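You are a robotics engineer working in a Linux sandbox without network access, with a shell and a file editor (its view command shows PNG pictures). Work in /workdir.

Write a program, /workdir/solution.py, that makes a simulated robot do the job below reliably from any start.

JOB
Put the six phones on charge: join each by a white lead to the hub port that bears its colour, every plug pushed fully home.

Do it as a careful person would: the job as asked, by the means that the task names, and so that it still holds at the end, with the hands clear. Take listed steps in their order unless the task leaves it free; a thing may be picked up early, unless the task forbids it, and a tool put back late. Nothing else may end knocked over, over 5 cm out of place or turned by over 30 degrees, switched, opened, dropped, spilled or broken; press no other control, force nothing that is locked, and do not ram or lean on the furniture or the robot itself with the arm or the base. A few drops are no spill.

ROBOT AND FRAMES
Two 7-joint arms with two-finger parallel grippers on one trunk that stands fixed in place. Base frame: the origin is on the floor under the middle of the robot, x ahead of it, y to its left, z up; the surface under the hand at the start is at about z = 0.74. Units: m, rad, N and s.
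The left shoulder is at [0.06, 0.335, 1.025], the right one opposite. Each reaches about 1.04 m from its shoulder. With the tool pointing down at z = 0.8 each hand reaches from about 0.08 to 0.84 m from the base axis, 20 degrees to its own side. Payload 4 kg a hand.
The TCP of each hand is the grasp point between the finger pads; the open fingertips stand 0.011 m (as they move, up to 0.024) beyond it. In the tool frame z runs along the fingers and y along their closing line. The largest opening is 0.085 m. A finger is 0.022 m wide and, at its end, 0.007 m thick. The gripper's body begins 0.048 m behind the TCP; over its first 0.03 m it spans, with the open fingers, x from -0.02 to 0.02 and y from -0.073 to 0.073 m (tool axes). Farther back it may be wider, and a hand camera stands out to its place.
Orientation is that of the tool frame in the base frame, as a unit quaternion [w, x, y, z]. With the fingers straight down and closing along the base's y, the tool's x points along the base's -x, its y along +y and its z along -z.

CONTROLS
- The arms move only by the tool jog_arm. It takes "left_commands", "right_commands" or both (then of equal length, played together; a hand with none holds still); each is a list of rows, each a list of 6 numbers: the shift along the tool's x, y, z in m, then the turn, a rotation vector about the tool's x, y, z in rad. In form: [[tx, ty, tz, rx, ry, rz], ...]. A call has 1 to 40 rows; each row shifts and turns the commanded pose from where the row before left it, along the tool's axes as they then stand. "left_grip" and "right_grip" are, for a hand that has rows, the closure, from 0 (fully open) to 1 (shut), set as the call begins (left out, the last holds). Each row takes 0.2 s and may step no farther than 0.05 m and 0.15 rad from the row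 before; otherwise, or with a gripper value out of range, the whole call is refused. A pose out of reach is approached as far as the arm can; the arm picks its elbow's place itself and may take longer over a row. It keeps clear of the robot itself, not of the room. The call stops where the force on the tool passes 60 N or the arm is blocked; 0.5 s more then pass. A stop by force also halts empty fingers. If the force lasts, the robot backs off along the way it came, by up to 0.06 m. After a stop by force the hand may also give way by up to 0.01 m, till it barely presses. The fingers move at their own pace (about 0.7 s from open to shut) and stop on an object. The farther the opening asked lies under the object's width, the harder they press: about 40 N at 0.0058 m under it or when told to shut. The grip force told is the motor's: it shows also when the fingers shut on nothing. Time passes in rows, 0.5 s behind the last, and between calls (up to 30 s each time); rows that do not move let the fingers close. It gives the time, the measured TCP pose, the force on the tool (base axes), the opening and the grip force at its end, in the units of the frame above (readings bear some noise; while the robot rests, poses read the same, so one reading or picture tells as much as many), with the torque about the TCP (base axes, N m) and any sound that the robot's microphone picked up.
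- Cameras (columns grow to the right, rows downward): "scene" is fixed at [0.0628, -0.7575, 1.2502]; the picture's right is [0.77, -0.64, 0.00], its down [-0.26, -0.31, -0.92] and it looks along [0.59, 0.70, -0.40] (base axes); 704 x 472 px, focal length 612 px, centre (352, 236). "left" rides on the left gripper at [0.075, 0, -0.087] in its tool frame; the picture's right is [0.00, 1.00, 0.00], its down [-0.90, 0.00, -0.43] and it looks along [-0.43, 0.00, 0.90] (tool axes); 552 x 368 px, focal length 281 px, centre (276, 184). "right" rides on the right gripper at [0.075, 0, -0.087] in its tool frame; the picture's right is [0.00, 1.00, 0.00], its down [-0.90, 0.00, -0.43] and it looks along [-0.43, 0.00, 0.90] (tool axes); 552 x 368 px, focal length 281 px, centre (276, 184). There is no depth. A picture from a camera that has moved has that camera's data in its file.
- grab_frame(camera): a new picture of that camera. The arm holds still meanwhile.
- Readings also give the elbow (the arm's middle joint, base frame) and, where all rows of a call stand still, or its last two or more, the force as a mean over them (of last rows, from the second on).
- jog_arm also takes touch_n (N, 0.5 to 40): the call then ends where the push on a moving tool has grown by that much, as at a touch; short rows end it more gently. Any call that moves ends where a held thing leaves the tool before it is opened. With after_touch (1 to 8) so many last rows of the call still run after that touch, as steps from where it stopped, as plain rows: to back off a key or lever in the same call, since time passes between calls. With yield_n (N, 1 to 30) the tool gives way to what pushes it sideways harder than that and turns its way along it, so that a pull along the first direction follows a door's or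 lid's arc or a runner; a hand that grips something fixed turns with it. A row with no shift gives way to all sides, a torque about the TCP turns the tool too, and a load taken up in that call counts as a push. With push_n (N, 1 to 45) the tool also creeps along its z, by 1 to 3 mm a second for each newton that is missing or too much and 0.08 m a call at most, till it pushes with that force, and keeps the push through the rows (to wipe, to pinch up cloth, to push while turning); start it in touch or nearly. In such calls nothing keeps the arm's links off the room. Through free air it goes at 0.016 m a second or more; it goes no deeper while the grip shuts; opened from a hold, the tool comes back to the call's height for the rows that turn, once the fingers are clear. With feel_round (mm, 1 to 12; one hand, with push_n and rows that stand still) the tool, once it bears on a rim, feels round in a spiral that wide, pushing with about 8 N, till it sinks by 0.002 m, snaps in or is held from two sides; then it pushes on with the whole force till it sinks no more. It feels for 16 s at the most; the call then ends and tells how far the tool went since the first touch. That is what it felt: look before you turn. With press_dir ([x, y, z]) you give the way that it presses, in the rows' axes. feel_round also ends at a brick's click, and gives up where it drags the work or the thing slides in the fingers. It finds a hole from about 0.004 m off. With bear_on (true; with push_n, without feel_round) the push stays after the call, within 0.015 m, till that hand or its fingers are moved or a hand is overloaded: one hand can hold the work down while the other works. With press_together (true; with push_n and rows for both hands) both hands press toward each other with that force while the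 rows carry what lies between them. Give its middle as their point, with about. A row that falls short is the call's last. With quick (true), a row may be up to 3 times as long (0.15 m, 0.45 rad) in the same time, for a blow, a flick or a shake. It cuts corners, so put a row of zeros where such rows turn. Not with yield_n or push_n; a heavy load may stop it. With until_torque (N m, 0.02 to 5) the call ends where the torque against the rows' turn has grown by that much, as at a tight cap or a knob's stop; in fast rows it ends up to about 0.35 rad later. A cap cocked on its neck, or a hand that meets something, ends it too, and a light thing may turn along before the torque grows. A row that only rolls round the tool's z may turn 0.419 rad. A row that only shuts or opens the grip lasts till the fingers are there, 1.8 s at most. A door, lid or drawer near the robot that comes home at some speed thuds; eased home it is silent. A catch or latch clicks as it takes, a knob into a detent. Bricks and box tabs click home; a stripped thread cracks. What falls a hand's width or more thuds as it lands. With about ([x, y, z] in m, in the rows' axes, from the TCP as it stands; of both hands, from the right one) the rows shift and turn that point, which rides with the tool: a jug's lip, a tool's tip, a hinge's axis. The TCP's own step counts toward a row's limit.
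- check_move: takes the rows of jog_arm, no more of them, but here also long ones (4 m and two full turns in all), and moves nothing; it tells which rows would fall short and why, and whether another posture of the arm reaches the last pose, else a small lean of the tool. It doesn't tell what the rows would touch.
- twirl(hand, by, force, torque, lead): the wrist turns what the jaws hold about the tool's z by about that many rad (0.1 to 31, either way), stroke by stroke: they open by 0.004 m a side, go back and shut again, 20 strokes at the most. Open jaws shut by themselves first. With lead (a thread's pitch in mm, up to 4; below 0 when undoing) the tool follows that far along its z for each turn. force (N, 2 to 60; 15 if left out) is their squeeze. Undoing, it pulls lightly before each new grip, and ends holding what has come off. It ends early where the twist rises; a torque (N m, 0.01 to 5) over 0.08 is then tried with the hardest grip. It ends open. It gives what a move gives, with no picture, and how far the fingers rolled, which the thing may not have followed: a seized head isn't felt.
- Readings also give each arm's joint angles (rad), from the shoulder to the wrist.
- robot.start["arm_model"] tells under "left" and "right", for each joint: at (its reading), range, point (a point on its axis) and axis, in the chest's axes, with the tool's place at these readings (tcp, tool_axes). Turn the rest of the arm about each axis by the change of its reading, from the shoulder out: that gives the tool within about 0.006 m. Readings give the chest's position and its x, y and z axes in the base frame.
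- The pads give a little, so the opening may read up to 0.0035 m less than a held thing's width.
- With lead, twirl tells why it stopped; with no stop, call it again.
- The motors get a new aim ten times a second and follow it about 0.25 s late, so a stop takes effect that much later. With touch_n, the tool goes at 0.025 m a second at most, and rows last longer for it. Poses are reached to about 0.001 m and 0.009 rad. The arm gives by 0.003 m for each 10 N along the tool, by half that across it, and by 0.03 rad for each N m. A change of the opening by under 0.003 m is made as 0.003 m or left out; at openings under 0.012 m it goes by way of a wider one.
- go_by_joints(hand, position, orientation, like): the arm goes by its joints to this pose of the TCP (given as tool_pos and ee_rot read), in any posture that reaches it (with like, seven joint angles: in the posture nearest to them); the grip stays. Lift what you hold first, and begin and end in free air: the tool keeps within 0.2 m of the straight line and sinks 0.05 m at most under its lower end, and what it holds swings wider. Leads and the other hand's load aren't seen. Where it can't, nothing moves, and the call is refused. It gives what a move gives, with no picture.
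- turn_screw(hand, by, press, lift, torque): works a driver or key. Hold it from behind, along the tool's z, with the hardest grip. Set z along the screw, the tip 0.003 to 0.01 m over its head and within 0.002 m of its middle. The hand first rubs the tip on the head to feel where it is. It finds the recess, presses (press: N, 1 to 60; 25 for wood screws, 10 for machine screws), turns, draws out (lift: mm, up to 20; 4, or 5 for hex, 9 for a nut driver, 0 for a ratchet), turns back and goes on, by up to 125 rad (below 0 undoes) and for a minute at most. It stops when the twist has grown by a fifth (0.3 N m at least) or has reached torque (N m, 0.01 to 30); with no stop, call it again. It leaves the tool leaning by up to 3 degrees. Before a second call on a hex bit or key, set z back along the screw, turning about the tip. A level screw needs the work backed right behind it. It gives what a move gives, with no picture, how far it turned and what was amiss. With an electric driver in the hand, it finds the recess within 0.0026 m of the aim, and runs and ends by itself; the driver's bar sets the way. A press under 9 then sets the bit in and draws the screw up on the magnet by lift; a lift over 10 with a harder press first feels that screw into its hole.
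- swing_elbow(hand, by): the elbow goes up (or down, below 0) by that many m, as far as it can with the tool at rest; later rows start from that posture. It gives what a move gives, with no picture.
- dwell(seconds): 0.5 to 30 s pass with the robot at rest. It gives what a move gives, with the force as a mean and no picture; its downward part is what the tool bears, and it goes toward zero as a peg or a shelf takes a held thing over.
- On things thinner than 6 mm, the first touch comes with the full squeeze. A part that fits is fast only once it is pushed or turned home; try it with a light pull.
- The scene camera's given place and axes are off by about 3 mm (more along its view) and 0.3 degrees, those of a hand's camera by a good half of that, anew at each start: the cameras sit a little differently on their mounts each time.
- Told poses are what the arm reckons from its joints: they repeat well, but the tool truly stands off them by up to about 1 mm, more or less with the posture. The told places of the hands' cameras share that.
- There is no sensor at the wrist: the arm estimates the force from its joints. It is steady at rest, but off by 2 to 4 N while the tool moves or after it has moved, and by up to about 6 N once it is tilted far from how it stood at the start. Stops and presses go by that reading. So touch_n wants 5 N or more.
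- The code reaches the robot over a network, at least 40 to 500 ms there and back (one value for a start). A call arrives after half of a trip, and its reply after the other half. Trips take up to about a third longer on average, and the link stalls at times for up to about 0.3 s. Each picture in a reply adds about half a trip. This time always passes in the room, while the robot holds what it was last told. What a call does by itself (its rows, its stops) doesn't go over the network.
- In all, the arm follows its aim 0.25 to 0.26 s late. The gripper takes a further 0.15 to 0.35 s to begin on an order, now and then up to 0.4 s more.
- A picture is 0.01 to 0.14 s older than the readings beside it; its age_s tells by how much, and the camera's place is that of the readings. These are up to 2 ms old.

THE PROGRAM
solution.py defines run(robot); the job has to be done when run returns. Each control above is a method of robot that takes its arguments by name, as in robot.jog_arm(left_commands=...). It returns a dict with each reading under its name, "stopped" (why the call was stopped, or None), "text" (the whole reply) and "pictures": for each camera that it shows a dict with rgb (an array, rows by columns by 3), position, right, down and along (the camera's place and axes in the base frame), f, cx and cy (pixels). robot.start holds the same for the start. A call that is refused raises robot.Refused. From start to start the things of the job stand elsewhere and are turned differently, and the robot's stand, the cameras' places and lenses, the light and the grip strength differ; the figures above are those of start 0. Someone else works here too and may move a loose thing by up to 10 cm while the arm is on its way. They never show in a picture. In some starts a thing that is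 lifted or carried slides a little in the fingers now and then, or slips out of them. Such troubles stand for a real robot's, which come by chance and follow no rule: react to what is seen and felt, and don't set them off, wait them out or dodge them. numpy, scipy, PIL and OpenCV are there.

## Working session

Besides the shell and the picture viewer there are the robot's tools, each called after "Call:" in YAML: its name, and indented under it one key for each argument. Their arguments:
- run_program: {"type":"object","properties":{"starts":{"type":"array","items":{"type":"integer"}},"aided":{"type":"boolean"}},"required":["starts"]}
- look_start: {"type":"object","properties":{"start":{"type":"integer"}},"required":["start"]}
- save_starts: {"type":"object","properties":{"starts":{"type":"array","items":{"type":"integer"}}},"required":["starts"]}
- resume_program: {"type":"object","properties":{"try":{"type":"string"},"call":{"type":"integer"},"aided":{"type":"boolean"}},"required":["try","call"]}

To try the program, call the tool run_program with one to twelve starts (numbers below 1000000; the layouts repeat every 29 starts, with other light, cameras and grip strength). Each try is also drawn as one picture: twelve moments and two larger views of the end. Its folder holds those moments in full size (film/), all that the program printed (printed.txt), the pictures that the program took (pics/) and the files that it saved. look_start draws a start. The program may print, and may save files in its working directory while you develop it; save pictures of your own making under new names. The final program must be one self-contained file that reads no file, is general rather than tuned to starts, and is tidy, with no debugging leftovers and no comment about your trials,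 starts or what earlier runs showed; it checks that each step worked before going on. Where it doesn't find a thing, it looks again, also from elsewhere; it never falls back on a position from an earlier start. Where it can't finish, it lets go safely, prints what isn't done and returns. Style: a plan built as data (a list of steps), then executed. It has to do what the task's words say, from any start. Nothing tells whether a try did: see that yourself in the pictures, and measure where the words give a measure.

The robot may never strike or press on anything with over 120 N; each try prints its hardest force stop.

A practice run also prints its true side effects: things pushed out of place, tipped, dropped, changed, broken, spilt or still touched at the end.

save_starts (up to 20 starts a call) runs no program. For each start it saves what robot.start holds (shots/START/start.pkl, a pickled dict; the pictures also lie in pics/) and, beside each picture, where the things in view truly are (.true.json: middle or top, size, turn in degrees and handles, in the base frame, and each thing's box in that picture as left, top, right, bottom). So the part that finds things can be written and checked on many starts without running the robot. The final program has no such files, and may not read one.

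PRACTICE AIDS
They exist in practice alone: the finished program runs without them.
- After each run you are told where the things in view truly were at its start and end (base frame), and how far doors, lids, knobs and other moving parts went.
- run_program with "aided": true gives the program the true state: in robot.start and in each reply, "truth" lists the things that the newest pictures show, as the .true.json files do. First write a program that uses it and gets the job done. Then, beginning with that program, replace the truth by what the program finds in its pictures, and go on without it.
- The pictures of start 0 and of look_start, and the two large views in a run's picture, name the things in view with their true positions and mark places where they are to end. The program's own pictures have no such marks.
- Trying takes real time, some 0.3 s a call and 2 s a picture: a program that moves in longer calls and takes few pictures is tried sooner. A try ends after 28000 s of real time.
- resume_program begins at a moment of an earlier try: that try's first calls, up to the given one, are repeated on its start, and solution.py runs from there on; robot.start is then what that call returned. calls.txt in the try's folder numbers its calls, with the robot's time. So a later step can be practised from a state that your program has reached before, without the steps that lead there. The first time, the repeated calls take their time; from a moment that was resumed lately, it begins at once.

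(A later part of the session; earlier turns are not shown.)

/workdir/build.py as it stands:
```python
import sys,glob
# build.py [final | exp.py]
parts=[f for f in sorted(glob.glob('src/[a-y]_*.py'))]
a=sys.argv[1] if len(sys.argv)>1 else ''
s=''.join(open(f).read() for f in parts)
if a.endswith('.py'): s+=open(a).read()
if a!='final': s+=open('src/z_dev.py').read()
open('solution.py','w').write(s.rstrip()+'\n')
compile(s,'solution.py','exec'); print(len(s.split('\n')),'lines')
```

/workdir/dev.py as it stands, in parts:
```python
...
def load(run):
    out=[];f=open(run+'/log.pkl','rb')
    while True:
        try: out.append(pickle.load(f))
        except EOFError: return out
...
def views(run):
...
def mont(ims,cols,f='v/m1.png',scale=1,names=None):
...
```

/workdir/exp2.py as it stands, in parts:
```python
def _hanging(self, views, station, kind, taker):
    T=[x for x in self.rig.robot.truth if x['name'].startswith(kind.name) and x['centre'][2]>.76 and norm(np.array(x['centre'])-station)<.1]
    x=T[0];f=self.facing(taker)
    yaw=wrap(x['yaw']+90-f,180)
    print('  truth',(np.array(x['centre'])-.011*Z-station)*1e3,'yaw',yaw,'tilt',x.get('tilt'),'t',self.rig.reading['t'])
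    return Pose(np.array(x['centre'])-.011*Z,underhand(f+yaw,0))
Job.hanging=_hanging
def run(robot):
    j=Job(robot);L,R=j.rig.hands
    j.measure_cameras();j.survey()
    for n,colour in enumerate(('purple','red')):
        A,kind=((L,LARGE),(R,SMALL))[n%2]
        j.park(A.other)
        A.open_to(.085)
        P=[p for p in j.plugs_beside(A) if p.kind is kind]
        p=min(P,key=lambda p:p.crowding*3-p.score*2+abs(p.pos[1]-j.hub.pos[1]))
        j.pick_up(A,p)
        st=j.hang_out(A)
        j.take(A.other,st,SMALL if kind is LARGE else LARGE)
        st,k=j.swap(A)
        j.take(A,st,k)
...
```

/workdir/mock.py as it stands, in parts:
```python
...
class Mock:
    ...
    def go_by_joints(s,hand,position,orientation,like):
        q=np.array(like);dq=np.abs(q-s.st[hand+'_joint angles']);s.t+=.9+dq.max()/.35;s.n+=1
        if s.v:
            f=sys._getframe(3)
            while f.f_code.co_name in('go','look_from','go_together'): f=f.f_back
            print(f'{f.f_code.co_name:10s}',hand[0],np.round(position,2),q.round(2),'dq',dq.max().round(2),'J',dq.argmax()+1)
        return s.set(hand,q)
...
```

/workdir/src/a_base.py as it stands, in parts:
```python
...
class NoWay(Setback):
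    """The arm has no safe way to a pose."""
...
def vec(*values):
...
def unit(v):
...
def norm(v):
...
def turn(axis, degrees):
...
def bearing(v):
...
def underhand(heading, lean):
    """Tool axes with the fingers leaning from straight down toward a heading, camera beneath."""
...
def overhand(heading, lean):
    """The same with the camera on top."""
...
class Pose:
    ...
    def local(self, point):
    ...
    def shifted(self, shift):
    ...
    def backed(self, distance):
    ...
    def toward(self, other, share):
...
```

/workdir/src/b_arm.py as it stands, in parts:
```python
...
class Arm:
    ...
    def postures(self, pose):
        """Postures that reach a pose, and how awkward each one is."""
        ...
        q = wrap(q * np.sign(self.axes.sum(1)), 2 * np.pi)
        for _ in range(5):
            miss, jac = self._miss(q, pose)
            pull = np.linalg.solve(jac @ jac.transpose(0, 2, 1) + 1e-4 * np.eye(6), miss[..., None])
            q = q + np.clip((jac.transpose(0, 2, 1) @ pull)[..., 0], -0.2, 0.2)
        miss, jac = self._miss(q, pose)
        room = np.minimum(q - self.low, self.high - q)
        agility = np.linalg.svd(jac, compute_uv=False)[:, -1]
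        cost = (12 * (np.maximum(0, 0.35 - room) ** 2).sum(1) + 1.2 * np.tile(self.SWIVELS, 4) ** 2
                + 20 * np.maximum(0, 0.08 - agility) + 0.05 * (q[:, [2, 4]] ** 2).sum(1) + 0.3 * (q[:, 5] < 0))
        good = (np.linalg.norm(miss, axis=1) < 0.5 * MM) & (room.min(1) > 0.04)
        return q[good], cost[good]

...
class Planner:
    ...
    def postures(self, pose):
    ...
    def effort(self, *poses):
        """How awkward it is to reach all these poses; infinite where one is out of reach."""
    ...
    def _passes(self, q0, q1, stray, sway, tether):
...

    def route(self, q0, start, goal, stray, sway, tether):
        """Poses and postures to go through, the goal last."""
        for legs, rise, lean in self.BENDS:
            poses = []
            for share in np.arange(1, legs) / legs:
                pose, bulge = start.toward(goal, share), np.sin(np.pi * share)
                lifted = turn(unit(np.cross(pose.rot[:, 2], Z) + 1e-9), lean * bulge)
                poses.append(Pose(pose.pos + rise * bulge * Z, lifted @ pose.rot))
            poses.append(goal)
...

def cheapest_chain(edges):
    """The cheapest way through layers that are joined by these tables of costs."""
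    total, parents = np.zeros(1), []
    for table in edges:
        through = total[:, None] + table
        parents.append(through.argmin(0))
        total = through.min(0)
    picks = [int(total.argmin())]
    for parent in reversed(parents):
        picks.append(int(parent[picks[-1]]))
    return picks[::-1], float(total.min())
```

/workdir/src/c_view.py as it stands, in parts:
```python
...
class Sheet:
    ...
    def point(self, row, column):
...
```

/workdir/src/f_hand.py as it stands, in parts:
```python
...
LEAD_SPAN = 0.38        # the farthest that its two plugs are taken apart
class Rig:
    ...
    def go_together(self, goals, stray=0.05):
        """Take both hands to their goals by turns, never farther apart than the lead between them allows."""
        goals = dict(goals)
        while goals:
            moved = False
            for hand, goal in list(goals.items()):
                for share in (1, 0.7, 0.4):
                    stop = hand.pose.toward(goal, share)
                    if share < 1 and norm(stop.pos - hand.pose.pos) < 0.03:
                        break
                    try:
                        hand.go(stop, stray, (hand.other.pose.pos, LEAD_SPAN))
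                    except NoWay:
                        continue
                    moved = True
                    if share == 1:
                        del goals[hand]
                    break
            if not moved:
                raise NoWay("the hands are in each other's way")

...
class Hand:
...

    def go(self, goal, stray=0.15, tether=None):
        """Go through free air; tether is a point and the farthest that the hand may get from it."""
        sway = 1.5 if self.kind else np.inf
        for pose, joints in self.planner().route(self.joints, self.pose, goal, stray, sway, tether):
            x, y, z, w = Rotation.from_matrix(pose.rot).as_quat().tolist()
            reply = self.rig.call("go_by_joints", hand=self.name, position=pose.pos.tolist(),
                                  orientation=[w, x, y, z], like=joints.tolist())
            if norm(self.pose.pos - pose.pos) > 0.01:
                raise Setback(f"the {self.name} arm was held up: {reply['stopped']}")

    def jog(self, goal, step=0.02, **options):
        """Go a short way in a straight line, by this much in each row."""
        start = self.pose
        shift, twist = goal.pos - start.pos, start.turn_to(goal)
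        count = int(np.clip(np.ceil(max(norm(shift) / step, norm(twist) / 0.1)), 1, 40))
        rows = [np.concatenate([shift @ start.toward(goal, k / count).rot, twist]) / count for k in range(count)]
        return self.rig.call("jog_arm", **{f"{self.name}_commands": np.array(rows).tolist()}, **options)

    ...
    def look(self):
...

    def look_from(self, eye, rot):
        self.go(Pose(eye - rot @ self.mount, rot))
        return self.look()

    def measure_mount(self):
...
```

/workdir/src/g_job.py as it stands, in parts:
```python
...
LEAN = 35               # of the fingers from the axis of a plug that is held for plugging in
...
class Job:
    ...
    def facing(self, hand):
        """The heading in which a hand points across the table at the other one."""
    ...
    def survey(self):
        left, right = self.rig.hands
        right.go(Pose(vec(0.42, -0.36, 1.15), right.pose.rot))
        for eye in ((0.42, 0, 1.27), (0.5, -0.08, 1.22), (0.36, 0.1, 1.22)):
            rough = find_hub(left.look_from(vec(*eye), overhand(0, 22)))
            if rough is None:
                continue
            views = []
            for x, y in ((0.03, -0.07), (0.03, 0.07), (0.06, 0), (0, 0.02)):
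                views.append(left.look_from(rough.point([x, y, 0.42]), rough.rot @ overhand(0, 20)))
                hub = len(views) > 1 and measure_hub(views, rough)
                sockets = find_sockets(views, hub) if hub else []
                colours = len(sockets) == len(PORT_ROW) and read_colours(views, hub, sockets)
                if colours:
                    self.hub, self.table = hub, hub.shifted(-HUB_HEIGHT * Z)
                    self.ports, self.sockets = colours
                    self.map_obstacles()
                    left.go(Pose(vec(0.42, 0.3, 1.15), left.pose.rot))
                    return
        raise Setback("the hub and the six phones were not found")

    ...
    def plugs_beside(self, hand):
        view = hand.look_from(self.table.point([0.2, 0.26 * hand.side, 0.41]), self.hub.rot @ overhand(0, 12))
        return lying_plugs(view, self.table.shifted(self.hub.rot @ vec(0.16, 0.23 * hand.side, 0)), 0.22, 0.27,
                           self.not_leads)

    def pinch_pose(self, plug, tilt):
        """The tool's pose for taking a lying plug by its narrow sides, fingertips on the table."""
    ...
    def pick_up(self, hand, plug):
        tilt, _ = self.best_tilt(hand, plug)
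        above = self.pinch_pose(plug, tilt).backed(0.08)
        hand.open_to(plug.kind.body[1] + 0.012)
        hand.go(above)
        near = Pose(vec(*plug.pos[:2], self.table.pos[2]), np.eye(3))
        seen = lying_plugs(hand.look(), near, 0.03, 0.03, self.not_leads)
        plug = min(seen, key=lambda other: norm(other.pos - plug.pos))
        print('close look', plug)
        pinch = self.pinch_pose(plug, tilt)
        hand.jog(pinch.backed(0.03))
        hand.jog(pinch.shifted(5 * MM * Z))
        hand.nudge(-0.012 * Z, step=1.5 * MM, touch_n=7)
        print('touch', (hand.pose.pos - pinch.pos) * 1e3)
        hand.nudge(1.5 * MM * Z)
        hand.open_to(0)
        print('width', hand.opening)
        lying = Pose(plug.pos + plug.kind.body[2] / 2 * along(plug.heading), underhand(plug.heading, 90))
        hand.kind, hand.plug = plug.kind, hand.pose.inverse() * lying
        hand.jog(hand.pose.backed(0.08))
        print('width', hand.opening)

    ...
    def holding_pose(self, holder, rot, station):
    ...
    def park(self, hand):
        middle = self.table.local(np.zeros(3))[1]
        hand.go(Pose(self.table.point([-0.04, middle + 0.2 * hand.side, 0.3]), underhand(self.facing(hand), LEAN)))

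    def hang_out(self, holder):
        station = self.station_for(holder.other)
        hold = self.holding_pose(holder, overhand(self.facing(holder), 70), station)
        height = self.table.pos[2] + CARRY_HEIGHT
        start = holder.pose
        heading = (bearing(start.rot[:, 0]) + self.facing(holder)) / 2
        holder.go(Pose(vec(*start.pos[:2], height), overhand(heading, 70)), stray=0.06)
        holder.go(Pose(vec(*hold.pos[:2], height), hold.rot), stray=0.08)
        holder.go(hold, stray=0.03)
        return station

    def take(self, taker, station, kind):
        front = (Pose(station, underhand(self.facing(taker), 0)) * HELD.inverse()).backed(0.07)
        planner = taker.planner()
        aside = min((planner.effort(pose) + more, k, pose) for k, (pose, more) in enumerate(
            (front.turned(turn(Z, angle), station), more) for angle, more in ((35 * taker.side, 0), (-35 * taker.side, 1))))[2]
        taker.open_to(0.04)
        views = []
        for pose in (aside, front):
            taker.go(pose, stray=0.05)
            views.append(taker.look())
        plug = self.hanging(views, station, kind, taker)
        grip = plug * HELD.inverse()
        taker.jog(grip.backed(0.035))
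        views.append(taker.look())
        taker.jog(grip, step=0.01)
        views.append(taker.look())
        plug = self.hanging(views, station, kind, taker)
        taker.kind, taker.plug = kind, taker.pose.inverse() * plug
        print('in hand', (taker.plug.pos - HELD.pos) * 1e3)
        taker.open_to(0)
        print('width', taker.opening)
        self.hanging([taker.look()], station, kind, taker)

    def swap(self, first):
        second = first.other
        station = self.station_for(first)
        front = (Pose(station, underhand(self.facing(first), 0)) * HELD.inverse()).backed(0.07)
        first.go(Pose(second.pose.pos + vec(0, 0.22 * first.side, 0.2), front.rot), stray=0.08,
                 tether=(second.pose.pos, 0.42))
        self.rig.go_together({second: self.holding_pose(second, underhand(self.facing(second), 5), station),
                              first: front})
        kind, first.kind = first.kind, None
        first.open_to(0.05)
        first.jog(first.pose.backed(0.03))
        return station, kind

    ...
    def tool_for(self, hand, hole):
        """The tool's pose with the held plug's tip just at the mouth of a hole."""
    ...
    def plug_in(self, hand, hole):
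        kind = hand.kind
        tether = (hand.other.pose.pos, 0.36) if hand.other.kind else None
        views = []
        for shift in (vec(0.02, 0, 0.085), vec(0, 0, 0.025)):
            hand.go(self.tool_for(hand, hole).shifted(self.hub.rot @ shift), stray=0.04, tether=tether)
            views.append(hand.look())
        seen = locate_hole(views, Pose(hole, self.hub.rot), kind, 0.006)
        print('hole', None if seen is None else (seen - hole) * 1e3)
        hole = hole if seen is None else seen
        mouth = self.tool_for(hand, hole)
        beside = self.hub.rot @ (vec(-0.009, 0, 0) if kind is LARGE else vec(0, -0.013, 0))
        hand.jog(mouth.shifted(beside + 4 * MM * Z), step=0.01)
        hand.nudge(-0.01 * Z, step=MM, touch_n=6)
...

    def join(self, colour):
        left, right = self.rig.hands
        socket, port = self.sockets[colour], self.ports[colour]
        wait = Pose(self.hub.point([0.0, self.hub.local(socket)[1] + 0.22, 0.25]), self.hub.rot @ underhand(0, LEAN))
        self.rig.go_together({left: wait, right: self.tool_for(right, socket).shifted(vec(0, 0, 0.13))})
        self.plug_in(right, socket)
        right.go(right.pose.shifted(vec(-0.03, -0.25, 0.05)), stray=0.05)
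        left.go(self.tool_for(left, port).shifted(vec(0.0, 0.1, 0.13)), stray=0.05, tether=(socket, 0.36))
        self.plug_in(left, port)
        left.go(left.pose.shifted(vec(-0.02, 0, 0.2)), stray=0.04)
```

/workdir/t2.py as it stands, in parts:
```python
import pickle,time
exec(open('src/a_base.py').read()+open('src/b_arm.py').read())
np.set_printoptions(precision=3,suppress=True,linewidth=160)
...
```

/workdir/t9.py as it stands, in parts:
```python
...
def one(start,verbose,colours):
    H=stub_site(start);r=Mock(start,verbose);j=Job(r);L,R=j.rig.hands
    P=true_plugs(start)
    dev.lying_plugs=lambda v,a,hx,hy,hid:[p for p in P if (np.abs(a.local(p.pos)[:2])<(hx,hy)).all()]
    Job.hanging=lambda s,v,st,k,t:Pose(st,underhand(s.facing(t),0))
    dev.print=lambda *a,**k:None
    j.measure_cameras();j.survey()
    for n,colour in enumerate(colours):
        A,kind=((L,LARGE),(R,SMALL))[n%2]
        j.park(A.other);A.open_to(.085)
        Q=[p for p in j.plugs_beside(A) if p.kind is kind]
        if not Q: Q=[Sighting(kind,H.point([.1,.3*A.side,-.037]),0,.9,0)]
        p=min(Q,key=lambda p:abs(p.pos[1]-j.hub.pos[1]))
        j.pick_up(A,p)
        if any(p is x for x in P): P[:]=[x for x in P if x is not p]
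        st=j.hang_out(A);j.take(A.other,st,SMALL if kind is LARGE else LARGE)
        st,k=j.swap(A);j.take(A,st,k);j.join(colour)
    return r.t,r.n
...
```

```bash
cd /workdir && python3 - <<'E'
s=open('src/b_arm.py').read()
a=s.index("    def route(self");b=s.index("def cheapest_chain")
s=s[:a]+'''    def _through(self, q0, layers, passes):
        """The cheapest chain of postures, one from each layer, whose legs all pass; None if none is found."""
        layers, edges, tested = [(q0[None], 0)] + layers, [], {}
        for (a, _), (b, cost) in zip(layers, layers[1:]):
            change = np.abs(a[:, None] - b)
            edges.append(0.6 * change.max(2) + 0.1 * change.sum(2) + cost * (1 if b is layers[-1][0] else 0.3))
        for _ in range(25 * len(edges)):
            picks, total = cheapest_chain(edges)
            if np.isinf(total):
                break
            for k, edge in enumerate(zip(picks, picks[1:])):
                if (k, edge) not in tested:
                    tested[k, edge] = passes(layers[k][0][edge[0]], layers[k + 1][0][edge[1]])
                if not tested[k, edge]:
                    edges[k][edge] = np.inf
                    break
            else:
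                return [q[pick] for (q, _), pick in zip(layers[1:], picks[1:])]
        return None

    def route(self, q0, start, goal, stray, sway, tether):
        """Poses and postures to go through, the goal last."""
        ends, cost = self.postures(goal)
        for slack, (legs, rise, lean) in itertools.product((1, 5) if len(ends) else (), self.BENDS):
            poses = []
            for share in np.arange(1, legs) / legs:
                pose, bulge = start.toward(goal, share), np.sin(np.pi * share)
                lifted = turn(unit(np.cross(pose.rot[:, 2], Z) + 1e-9), lean * bulge)
                poses.append(Pose(pose.pos + rise * bulge * Z, lifted @ pose.rot))
            easy = cost < cost.min() + slack
            layers = [self.postures(pose) for pose in poses] + [(ends[easy], cost[easy])]
            if all(len(q) for q, _ in layers):
                chain = self._through(q0, layers, lambda a, b: self._passes(a, b, stray, sway, tether))
                if chain:
                    return list(zip(poses + [goal], chain))
        raise NoWay(f"no safe way to {np.round(goal.pos, 3)}")


'''+s[b:]
s=s.replace("12 * (np.maximum(0, 0.35 - room) ** 2)","12 * (np.maximum(0, 0.45 - room) ** 2)")
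open('src/b_arm.py','w').write(s)

s=open('src/f_hand.py').read()
s=s.replace('''    def jog(self, goal''','''    def easiest(self, poses, alone=False):
        """The one of these poses that the arm reaches best; each has to be a little better than those before it."""
        planner = self.planner(alone)
        efforts = [planner.effort(pose) + 0.15 * k for k, pose in enumerate(poses)]
        return poses[int(np.argmin(efforts))]

    def jog(self, goal''')
s=s.replace('''    def look_from(self, eye, rot):
        self.go(Pose(eye - rot @ self.mount, rot))
        return self.look()
''','''    def look_down(self, eye, lean=20):
        rots = [overhand(-self.side * heading, lean) for heading in (0, 20, -20, 40, -40)]
        self.go(self.easiest([Pose(eye - rot @ self.mount, rot) for rot in rots]))
        return self.look()
''')
s=s.replace('''        sway = 1.5 if self.kind else np.inf
''','''        if tether is not None and norm(goal.pos - tether[0]) > max(tether[1], norm(self.pose.pos - tether[0])):
            raise NoWay("the lead is too short")
        sway = 1.5 if self.kind else np.inf
''')
open('src/f_hand.py','w').write(s)

s=open('src/g_job.py').read()
s=s.replace("left.look_from(vec(*eye), overhand(0, 22))","left.look_down(vec(*eye))")
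s=s.replace("left.look_from(rough.point([x, y, 0.42]), rough.rot @ overhand(0, 20))","left.look_down(rough.point([x, y, 0.42]))")
s=s.replace("hand.look_from(self.table.point([0.2, 0.26 * hand.side, 0.41]), self.hub.rot @ overhand(0, 12))","hand.look_down(self.table.point([0.2, 0.26 * hand.side, 0.41]), 12)")
s=s.replace('''        heading = (bearing(start.rot[:, 0]) + self.facing(holder)) / 2
        holder.go(Pose(vec(*start.pos[:2], height), overhand(heading, 70)), stray=0.06)
''','''        holder.go(holder.easiest([Pose(vec(*start.pos[:2], height), overhand(-holder.side * heading, lean))
                                  for lean in (70, 85) for heading in (45, 20, 0)]), stray=0.06)
''')
open('src/g_job.py','w').write(s)
E
sed -i "s/'look_from'/'look_down'/" mock.py;  timeout 550 python3 t9.py
```

```text
Traceback (most recent call last):
  File "/workdir/t9.py", line 23, in <module>
    try: print(s,STAND[s],one(s,len(sys.argv)>1,'purple red orange yellow green blue'.split()[:2 if len(sys.argv)>1 else 6]),round(time.time()-t))
                          ~~~^^^^^^^^^^^^^^^^^^^^^^^^^^^^^^^^^^^^^^^^^^^^^^^^^^^^^^^^^^^^^^^^^^^^^^^^^^^^^^^^^^^^^^^^^^^^^^^
  File "/workdir/t9.py", line 16, in one
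    j.pick_up(A,p)
    ~~~~~~~~~^^^^^
  File "<string>", line 917, in pick_up
ValueError: min() iterable argument is empty
```

```bash
cd /workdir && sed -i 's/if not Q: Q=\[Sighting(kind,H.point(\[.1,.3\*A.side,-.037\]),0,.9,0)\]/if not Q: Q=[Sighting(kind,H.point([.1,.3*A.side,-.037]),0,.9,0)];P+=Q/' t9.py && timeout 570 python3 t9.py
```

```text
0 (0.522, -0.05) (np.float64(1125.4942253243007), 190) 10
1 (0.422, -0.05) no safe way to [0.437 0.055 0.903] ['one:19', 'join:1057', 'plug_in:1012', 'go:775']
2 (0.472, 0) no safe way to [0.467 0.121 0.948] ['one:19', 'join:1056', 'go:775']
3 (0.422, 0.05) no safe way to [0.417 0.129 0.948] ['one:19', 'join:1056', 'go:775']
4 (0.372, -0.05) no safe way to [0.367 0.113 0.948] ['one:19', 'join:1056', 'go:775']
5 (0.372, 0) no safe way to [0.387 0.063 0.903] ['one:19', 'join:1057', 'plug_in:1012', 'go:775']
7 (0.522, -0.15) no safe way to [ 0.482 -0.2    1.04 ] ['one:12', 'park:951', 'go:775']
12 (0.372, -0.15) the hands are in each other's way ['one:19', 'join:1053']
18 (0.422, -0.1) (np.float64(1184.1051146261036), 201) 10
27 (0.522, -0.1) (np.float64(1099.9748408907697), 186) 7
28 (0.372, -0.1) no safe way to [0.367 0.063 0.948] ['one:19', 'join:1056', 'go:775']
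21 (0.422, 0) no safe way to [0.437 0.063 0.903] ['one:19', 'join:1057', 'plug_in:1012', 'go:775']
13 (0.522, 0) (np.float64(1124.7509432287764), 190) 11
```

```bash
cd /workdir && python3 - <<'E'
s=open('src/b_arm.py').read()
s=s.replace('''    def route(self, q0, start, goal, stray, sway, tether):
        """Poses and postures to go through, the goal last."""
        ends, cost = self.postures(goal)
''','''    def route(self, q0, start, goal, stray, sway, tether, then):
        """Poses and postures to go through, the goal last; from there the pose then is to be easy to reach."""
        ends, cost = self.postures(goal)
        later, more = self.arm.postures(then or goal)
        if then and len(later):
            cost = 0.5 * cost + (1.5 * np.abs(ends[:, None] - later).max(2, initial=0) + more).min(1)
''')
open('src/b_arm.py','w').write(s)
s=open('src/f_hand.py').read()
s=s.replace("def go(self, goal, stray=0.15, tether=None):","def go(self, goal, stray=0.15, tether=None, then=None):")
s=s.replace("goal, stray, sway, tether):","goal, stray, sway, tether, then):")
s=s.replace("for hand, goal in list(goals.items()):","for hand, (goal, then) in list(goals.items()):")
s=s.replace("hand.go(stop, stray, (hand.other.pose.pos, LEAD_SPAN))","hand.go(stop, stray, (hand.other.pose.pos, LEAD_SPAN), then if share == 1 else None)")
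open('src/f_hand.py','w').write(s)
s=open('src/g_job.py').read()
s=s.replace('''{second: self.holding_pose(second, underhand(self.facing(second), 5), station),
                              first: front}''','''{second: (self.holding_pose(second, underhand(self.facing(second), 5), station), None),
                              first: (front, front.backed(-0.07))}''')
s=s.replace('''{left: wait, right: self.tool_for(right, socket).shifted(vec(0, 0, 0.13))}''','''{left: (wait, self.tool_for(left, port)),
                              right: (self.tool_for(right, socket).shifted(vec(0, 0, 0.13)), self.tool_for(right, socket))}''')
s=s.replace("stray=0.05, tether=(socket, 0.36))","stray=0.05, tether=(socket, 0.36), then=self.tool_for(left, port))")
s=s.replace("shifted(self.hub.rot @ shift), stray=0.04, tether=tether)","shifted(self.hub.rot @ shift), stray=0.04, tether=tether, then=self.tool_for(hand, hole))")
s=s.replace("hand.go(above)","hand.go(above, then=self.pinch_pose(plug, tilt))")
s=s.replace("taker.go(pose, stray=0.05)","taker.go(pose, stray=0.05, then=front.backed(-0.07))")
open('src/g_job.py','w').write(s)
E
timeout 570 python3 t9.py; python3 t9.py 7 | tail -5
```

```text
0 (0.522, -0.05) (np.float64(1131.8721183393689), 194) 16
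1 (0.422, -0.05) no safe way to [0.417 0.113 0.948] ['one:19', 'join:1060', 'go:778']
2 (0.472, 0) no safe way to [0.467 0.121 0.948] ['one:19', 'join:1060', 'go:778']
3 (0.422, 0.05) no safe way to [0.417 0.129 0.948] ['one:19', 'join:1060', 'go:778']
4 (0.372, -0.05) no safe way to [0.367 0.113 0.948] ['one:19', 'join:1060', 'go:778']
5 (0.372, 0) no safe way to [0.387 0.063 0.903] ['one:19', 'join:1061', 'plug_in:1015', 'go:778']
7 (0.522, -0.15) no safe way to [ 0.482 -0.2    1.04 ] ['one:12', 'park:954', 'go:778']
12 (0.372, -0.15) the hands are in each other's way ['one:19', 'join:1056']
18 (0.422, -0.1) no safe way to [ 0.357 -0.163  1.049] ['one:19', 'join:1062', 'go:778']
27 (0.522, -0.1) (np.float64(1102.1096090888), 185) 10
28 (0.372, -0.1) no safe way to [0.367 0.063 0.948] ['one:19', 'join:1060', 'go:778']
21 (0.422, 0) no safe way to [0.437 0.063 0.903] ['one:19', 'join:1061', 'plug_in:1015', 'go:778']
13 (0.522, 0) (np.float64(1141.3205894285427), 191) 13
join       l [0.52 0.01 0.95] [ 0.55  0.49 -0.42  1.81 -2.07 -0.76 -1.66] dq 0.73 J 1
plug_in    l [ 0.54 -0.09  0.9 ] [ 0.76  0.71 -0.31  1.54 -2.1  -0.82 -1.68] dq 0.27 J 4
plug_in    l [ 0.52 -0.09  0.84] [ 0.8   0.79 -0.29  1.63 -1.94 -0.76 -1.9 ] dq 0.22 J 7
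join       l [ 0.46 -0.09  1.05] [ 0.82  0.46 -0.41  1.47 -2.3  -1.12 -1.5 ] dq 0.48 J 7
7 (0.522, -0.15) (np.float64(371.50639731400236), 63) 3
```

```bash
cd /workdir && python3 t9.py 1 | tail -9; sed -i "s/\[:2 if len(sys.argv)>1 else 6\]//" t9.py;  python3 t9.py 7 | tail -7;  python3 t9.py 12 | tail -7
```

```text
take       r [0.32 0.08 0.89] [ 1.3   0.54  0.81  2.16 -1.48  0.86 -1.  ] dq 0.42 J 4
join       l [0.37 0.23 1.12] [-0.36 -0.24 -0.42  1.87 -0.27  1.17 -2.34] dq 0.75 J 1
join       l [0.42 0.26 1.03] [-1.05 -0.42 -0.95  2.24 -0.66  0.61 -2.66] dq 0.7 J 1
join       r [0.41 0.08 0.94] [ 0.5   0.39 -0.52  2.02 -2.1  -0.31 -1.07] dq 1.25 J 3
join       r [0.5  0.04 1.06] [ 0.96  0.37  0.    1.53 -2.53 -0.95 -1.25] dq 0.64 J 6
plug_in    r [0.52 0.04 1.02] [ 0.92  0.44  0.    1.58 -2.48 -0.84 -1.3 ] dq 0.11 J 6
plug_in    r [0.5  0.04 0.96] [ 0.96  0.49  0.    1.72 -2.35 -0.72 -1.51] dq 0.21 J 7
join       r [ 0.43 -0.21  1.01] [ 0.57 -0.09  0.02  2.26 -2.49 -0.53 -1.06] dq 0.53 J 7
1 (0.422, -0.05) no safe way to [0.417 0.113 0.948] ['one:19', 'join:1060', 'go:778']
plug_in    r [ 0.6  -0.15  0.96] [-0.11  0.54 -0.83  1.86 -1.89 -0.72 -1.47] dq 1.11 J 7
join       r [ 0.53 -0.4   1.01] [-1.33  0.36 -1.37  2.06 -2.42 -0.47 -0.48] dq 1.22 J 1
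join       l [ 0.52 -0.07  0.95] [ 0.74  0.61 -0.35  1.58 -2.16 -0.88 -1.62] dq 0.46 J 1
plug_in    l [ 0.54 -0.17  0.9 ] [ 0.89  0.85 -0.27  1.25 -2.2  -0.95 -1.57] dq 0.34 J 4
plug_in    l [ 0.52 -0.17  0.84] [ 0.92  0.91 -0.26  1.34 -2.1  -0.88 -1.75] dq 0.17 J 7
join       l [ 0.46 -0.17  1.05] [ 0.99  0.63 -0.32  1.17 -2.33 -1.24 -1.46] dq 0.37 J 7
7 (0.522, -0.15) no safe way to [ 0.482 -0.2    1.04 ] ['one:12', 'park:954', 'go:778']
take       r [0.3  0.12 0.89] [ 1.16  0.69  0.66  1.79 -1.16  1.18 -0.87] dq 0.6 J 6
take       r [0.27 0.12 0.89] [ 1.5   0.53  0.82  2.18 -1.56  0.77 -1.09] dq 0.41 J 6
join       l [0.34 0.12 1.08] [-0.74 -0.52 -0.92  1.99 -0.52  1.03 -2.7 ] dq 1.73 J 3
join       r [0.36 0.   0.94] [ 0.18  0.26 -0.82  2.26 -1.85 -0.27 -1.33] dq 1.56 J 3
join       r [ 0.45 -0.15  1.06] [-0.61  0.45 -1.76  2.   -2.03 -1.18 -1.55] dq 0.94 J 3
join       l [0.35 0.1  1.06] [-0.88 -0.67 -1.03  2.03 -0.66  0.99 -2.81] dq 0.15 J 1
12 (0.372, -0.15) the hands are in each other's way ['one:19', 'join:1056']
```

```bash
cd /workdir && python3 - <<'E'
s=open('src/g_job.py').read()
a=s.index("    def join(self, colour):")
s=s[:a]+'''    def join(self, colour):
        left, right = self.rig.hands
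        socket, port = self.sockets[colour], self.ports[colour]
        beside = self.hub.local(socket)[1] + 0.22
        wait = left.easiest([Pose(self.hub.point([x, beside, 0.2]), self.hub.rot @ underhand(heading, LEAN))
                             for x in (0.04, 0.1) for heading in (-60, -90)], alone=True)
        mouth = self.tool_for(right, socket)
        self.rig.go_together({left: (wait, None), right: (mouth.shifted(vec(0.02, 0, 0.1)), mouth)})
        self.plug_in(right, socket)
        self.park(right)
        mouth = self.tool_for(left, port)
        left.go(mouth.shifted(vec(0.02, 0, 0.1)), stray=0.06, tether=(socket, 0.36), then=mouth)
        self.plug_in(left, port)
        left.go(left.pose.shifted(vec(0, 0, 0.16)), stray=0.04)


'''
s=s.replace('''        hand.go(Pose(self.table.point([-0.04, middle + 0.2 * hand.side, 0.3]), underhand(self.facing(hand), LEAN)))
''','''        hand.go(hand.easiest([Pose(self.table.point([x, middle + y * hand.side, z]), underhand(self.facing(hand), LEAN))
                              for y, z in ((0.25, 0.34), (0.33, 0.34), (0.4, 0.4)) for x in (0, 0.1)]))
''')
open('src/g_job.py','w').write(s)
E
timeout 570 python3 t9.py; python3 build.py exp2.py
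```

```text
0 (0.522, -0.05) (np.float64(1076.5481331454744), 194) 14
1 (0.422, -0.05) (np.float64(1135.7468381681467), 194) 8
2 (0.472, 0) no safe way to [0.679 0.312 1.42 ] ['one:18', 'hang_out:962', 'go:778']
3 (0.422, 0.05) (np.float64(1180.9006728242725), 196) 8
4 (0.372, -0.05) (np.float64(1200.743043615947), 220) 8
5 (0.372, 0) (np.float64(1211.2941785306757), 218) 8
7 (0.522, -0.15) no safe way to [ 0.477 -0.255  1.009] ['one:19', 'join:1066', 'go:778']
12 (0.372, -0.15) no safe way to [ 0.327 -0.255  1.009] ['one:19', 'join:1066', 'go:778']
18 (0.422, -0.1) (np.float64(1127.6684826107664), 196) 8
27 (0.522, -0.1) (np.float64(1091.4384326938396), 189) 11
28 (0.372, -0.1) (np.float64(1184.1285735987165), 214) 8
21 (0.422, 0) (np.float64(1171.0101656748052), 195) 8
13 (0.522, 0) (np.float64(1080.9198050749771), 191) 8
1114 lines
```

Call:
run_program:
  starts: [0,1]
  aided: true

```text
start 0: the program ran to its end; ended at 69 s after 38 calls; force stops 0; side effects: charge lead a is still touched; charge lead b is still touched; picture: runs/011_start0/film.png
truly, at the start (base frame, m): white charging lead middle [0.623, 0.325, 0.742]; large lead plug middle [0.748, 0.356, 0.744], turned -85.0 degrees; small lead plug middle [0.751, 0.314, 0.743], turned -85.0 degrees; white charging lead middle [0.611, 0.237, 0.742]; large lead plug middle [0.735, 0.205, 0.744], turned -114.0 degrees; small lead plug middle [0.718, 0.167, 0.743], turned -114.0 degrees; white charging lead middle [0.465, 0.127, 0.742]; large lead plug middle [0.585, 0.161, 0.744], turned -75.0 degrees; small lead plug middle [0.596, 0.12, 0.743], turned -75.0 degrees; white charging lead middle [0.64, -0.23, 0.744]; large lead plug middle [0.744, -0.152, 0.744], turned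 -89.0 degrees; small lead plug middle [0.744, -0.194, 0.743], turned -89.0 degrees; white charging lead middle [0.658, -0.397, 0.745]; large lead plug middle [0.784, -0.367, 0.744], turned -94.0 degrees; small lead plug middle [0.781, -0.409, 0.743], turned -94.0 degrees; white charging lead middle [0.585, -0.422, 0.742]
truly, at the end (base frame, m): white charging lead middle [0.623, 0.325, 0.742]; large lead plug middle [0.748, 0.356, 0.744], turned -85.0 degrees; small lead plug middle [0.751, 0.314, 0.743], turned -85.0 degrees; white charging lead middle [0.611, 0.237, 0.742]; white charging lead middle [0.425, -0.005, 1.044]; large lead plug middle [0.423, -0.021, 1.279], turned -180.0 degrees; small lead plug middle [0.414, -0.005, 0.811], turned 7.0 degrees; white charging lead middle [0.64, -0.23, 0.744]; large lead plug middle [0.744, -0.152, 0.744], turned -89.0 degrees; small lead plug middle [0.744, -0.194, 0.743], turned -89.0 degrees; white charging lead middle [0.658, -0.397, 0.745]; large lead plug middle [0.784, -0.367, 0.744], turned -94.0 degrees; small lead plug middle [0.781, -0.409, 0.743], turned -94.0 degrees; white charging lead middle [0.585, -0.422, 0.742]; large lead plug middle [0.702, -0.367, 0.744], turned -74.0 degrees; small lead plug middle [0.713, -0.408, 0.743], turned -74.0 degrees
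close look Sighting(kind=Kind(name='large', body=(0.008, 0.016, 0.021), tip=(0.0045, 0.012, 0.009), hole=(0.0062, 0.014)), pos=array([0.5843, 0.16  , 0.7446]), heading=15.0, score=0.94333815574646, crowding=0.0)
touch [ 0.1753 -0.1534  0.2121]
width 0.0159
width 0.0159
  truth [-6.8414 -7.5956  2.4121] yaw 6.05479221257211 tilt 9 t 65.0
  truth [-4.8414 -4.5956  1.4121] yaw 6.05479221257211 tilt 8 t 67.6
in hand [-1.9425 -3.826   2.8144]
width 0.0124
  truth [-8.8414 -4.5956  0.4121] yaw 7.05479221257211 tilt 2 t 69.0
Traceback (most recent call last):
  File "solution.py", line 1112, in run
    try: _run(_Rec(robot))
         ~~~~^^^^^^^^^^^^^
  File "solution.py", line 1088, in run
    st,k=j.swap(A)
         ~~~~~~^^^
  File "solution.py", line 995, in swap
    first.go(Pose(second.pose.pos + vec(0, 0.22 * first.side, 0.2), front.rot), stray=0.08,
    ~~~~~~~~^^^^^^^^^^^^^^^^^^^^^^^^^^^^^^^^^^^^^^^^^^^^^^^^^^^^^^^^^^^^^^^^^^^^^^^^^^^^^^^
  File "solution.py", line 780, in go
    reply = self.rig.call("go_by_joints", hand=self.name, position=pose.pos.tolist(),
  File "solution.py", line 709, in call
    raise NoWay(f"{control} was refused: {refusal}") from None
<run_path>.NoWay: go_by_joints was refused: it found no way there; nothing moved

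start 1: the program ran to its end; ended at 191 s after 109 calls; force stops 0; side effects: charge lead a is still touched; charge lead b is still touched; picture: runs/011_start1/film.png
truly, at the start (base frame, m): white charging lead middle [0.549, 0.336, 0.742]; large lead plug middle [0.656, 0.311, 0.744], turned -135.0 degrees; small lead plug middle [0.668, 0.261, 0.743], turned -110.0 degrees; white charging lead middle [0.482, 0.346, 0.743]; large lead plug middle [0.601, 0.308, 0.744], turned -116.0 degrees; small lead plug middle [0.588, 0.269, 0.743], turned -115.0 degrees; white charging lead middle [0.404, 0.138, 0.742]; large lead plug middle [0.522, 0.179, 0.744], turned -73.0 degrees; small lead plug middle [0.534, 0.139, 0.743], turned -73.0 degrees; white charging lead middle [0.509, -0.294, 0.743]; large lead plug middle [0.634, -0.297, 0.744], turned -97.0 degrees; small lead plug middle [0.632, -0.34, 0.743], turned -98.0 degrees; white charging lead middle [0.457, -0.279, 0.744]; large lead plug middle [0.586, -0.271, 0.744], turned -95.0 degrees; small lead plug middle [0.58, -0.307, 0.743], turned -95.0 degrees; white charging lead middle [0.385, -0.456, 0.742]
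truly, at the end (base frame, m): white charging lead middle [0.549, 0.336, 0.742]; large lead plug middle [0.656, 0.311, 0.744], turned -135.0 degrees; small lead plug middle [0.668, 0.261, 0.743], turned -110.0 degrees; white charging lead middle [0.482, 0.346, 0.743]; large lead plug middle [0.601, 0.308, 0.744], turned -116.0 degrees; small lead plug middle [0.588, 0.269, 0.743], turned -115.0 degrees; white charging lead middle [0.562, 0.154, 0.935]; large lead plug middle [0.464, 0.255, 0.963], turned -150.0 degrees; small lead plug middle [0.562, 0.036, 0.935], turned -90.0 degrees; white charging lead middle [0.509, -0.294, 0.743]; large lead plug middle [0.634, -0.297, 0.744], turned -97.0 degrees; small lead plug middle [0.632, -0.34, 0.743], turned -98.0 degrees; white charging lead middle [0.457, -0.279, 0.744]; large lead plug middle [0.586, -0.271, 0.744], turned -95.0 degrees; small lead plug middle [0.58, -0.307, 0.743], turned -95.0 degrees; white charging lead middle [0.385, -0.456, 0.742]
close look Sighting(kind=Kind(name='large', body=(0.008, 0.016, 0.021), tip=(0.0045, 0.012, 0.009), hole=(0.0062, 0.014)), pos=array([0.5208, 0.1791, 0.7447]), heading=17.0, score=0.9662917256355286, crowding=0.0)
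touch [-0.0173 -0.0456  0.0808]
width 0.0159
width 0.0159
  truth [-3.276  -1.5839  0.2808] yaw 4.896234560328253 tilt 5 t 69.6
  truth [-3.276  -2.5839  0.2808] yaw 4.896234560328253 tilt 5 t 72.7
in hand [1.2908 1.2006 0.1233]
width 0.0124
  truth [-2.276  -2.5839 -0.7192] yaw 4.896234560328253 tilt 0 t 74.4
  truth [  3.2893 -41.5842 -20.7192] yaw -8.103765439671747 tilt 13 t 105.7
  truth [  3.2893 -41.5842 -20.7192] yaw -8.103765439671747 tilt 13 t 109.2
in hand [-0.1004 -0.0866  0.8684]
width 0.0159
  truth [  4.2893 -41.5842 -20.7192] yaw -8.103765439671747 tilt 12 t 111.0
hole [-0.3398 -1.4701 -1.4535]
rim [  1.0459 -13.1934   2.4579] [ 0.8 -0.4  1.4]
 peck (0, 0) [0.  0.8] -0.4 [ 0.2 -0.6  1.7]
 peck (0.8, 0) [0.9 0.2] -0.5 [-0.9  0.5  3.7]
 peck (-0.8, 0) [-0.9  0.3] -0.3 [-0.7  0.   2.6]
 peck (1.6, 0) [ 1.2 -0.3] -0.2 [0.3 0.7 2.6]
 peck (-1.6, 0) [-0.9  0. ] -0.3 [ 0.6 -0.3  2.8]
 peck (0, 0.8) [0.3 0.3] -0.3 [-0.2 -2.1  6.5]
 peck (0, -0.8) [-0.3 -0.3] -0.6 [0.7 1.  2.5]
 peck (0.8, 0.8) [ 1.7 -0.1] -0.3 [-0.2 -0.7  1.3]
 peck (-0.8, 0.8) [-0.4  0.8] -0.4 [0.7 0.  1.9]
 peck (0.8, -0.8) [0.  0.4] -0.6 [1.  0.9 5.9]
 peck (-0.8, -0.8) [-0.8 -1.8] -0.2 [-0.1  1.3  2.6]
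 peck (2.4, 0) [2.3 0.3] 0.3 [ 0.  -1.3 -0.5]
 peck (-2.4, 0) [-1.7 -0.1] -0.1 [ 1.  -0.9  3.3]
Traceback (most recent call last):
  File "solution.py", line 1112, in run
    try: _run(_Rec(robot))
         ~~~~^^^^^^^^^^^^^
  File "solution.py", line 1090, in run
    j.join(colour)
    ~~~~~~^^^^^^^^
  File "solution.py", line 1061, in join
    self.plug_in(right, socket)
    ~~~~~~~~~~~~^^^^^^^^^^^^^^^
  File "solution.py", line 1039, in plug_in
    raise Setback("the hole was not found")
<run_path>.Setback: the hole was not found
```

```bash
cd /workdir && python3 - <<'E'
from dev import *
L=load('runs/011_start0')
print(L[-1][:2]); print(L[-2][2]['left_joint angles'] if 'left_joint angles' in L[-2][2] else L[-2][2].keys())
print(L[-2][2]['left_tool_pos'],L[-2][2]['right_tool_pos'],L[-2][2]['right_joint angles'])
V=views('runs/011_start1')
print([(v[0],v[1]) for v in V])
mont([v[2].rgb for v in V[-12:]],3,names=[v[0] for v in V[-12:]])
L=load('runs/011_start1')
for i,(n,k,r) in enumerate(L):
    if 66<=i<=78 and n=='jog_arm': print(i,len(k.get('right_commands',[])),k.get('touch_n'),r['right_tool_pos'],r['right_ft_force'],r['stopped'])
E
```

```text
('go_by_joints', {'hand': 'left', 'position': [0.4153, 0.2065, 1.0307], 'orientation': [0.2125294156234638, 0.6747021022894364, 0.6740571899406689, -0.2127327557059633], 'like': [-0.1488882567639553, 0.20261723594105183, 0.0071111963443343034, 1.8763196059044982, -0.642413333403591, 1.2451891812696967, -1.1447958020339004]})
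dict_keys(['stopped', 'text', 'taken', 'truth', 'pictures'])Traceback (most recent call last):
  File "<stdin>", line 4, in <module>
KeyError: 'left_tool_pos'
```

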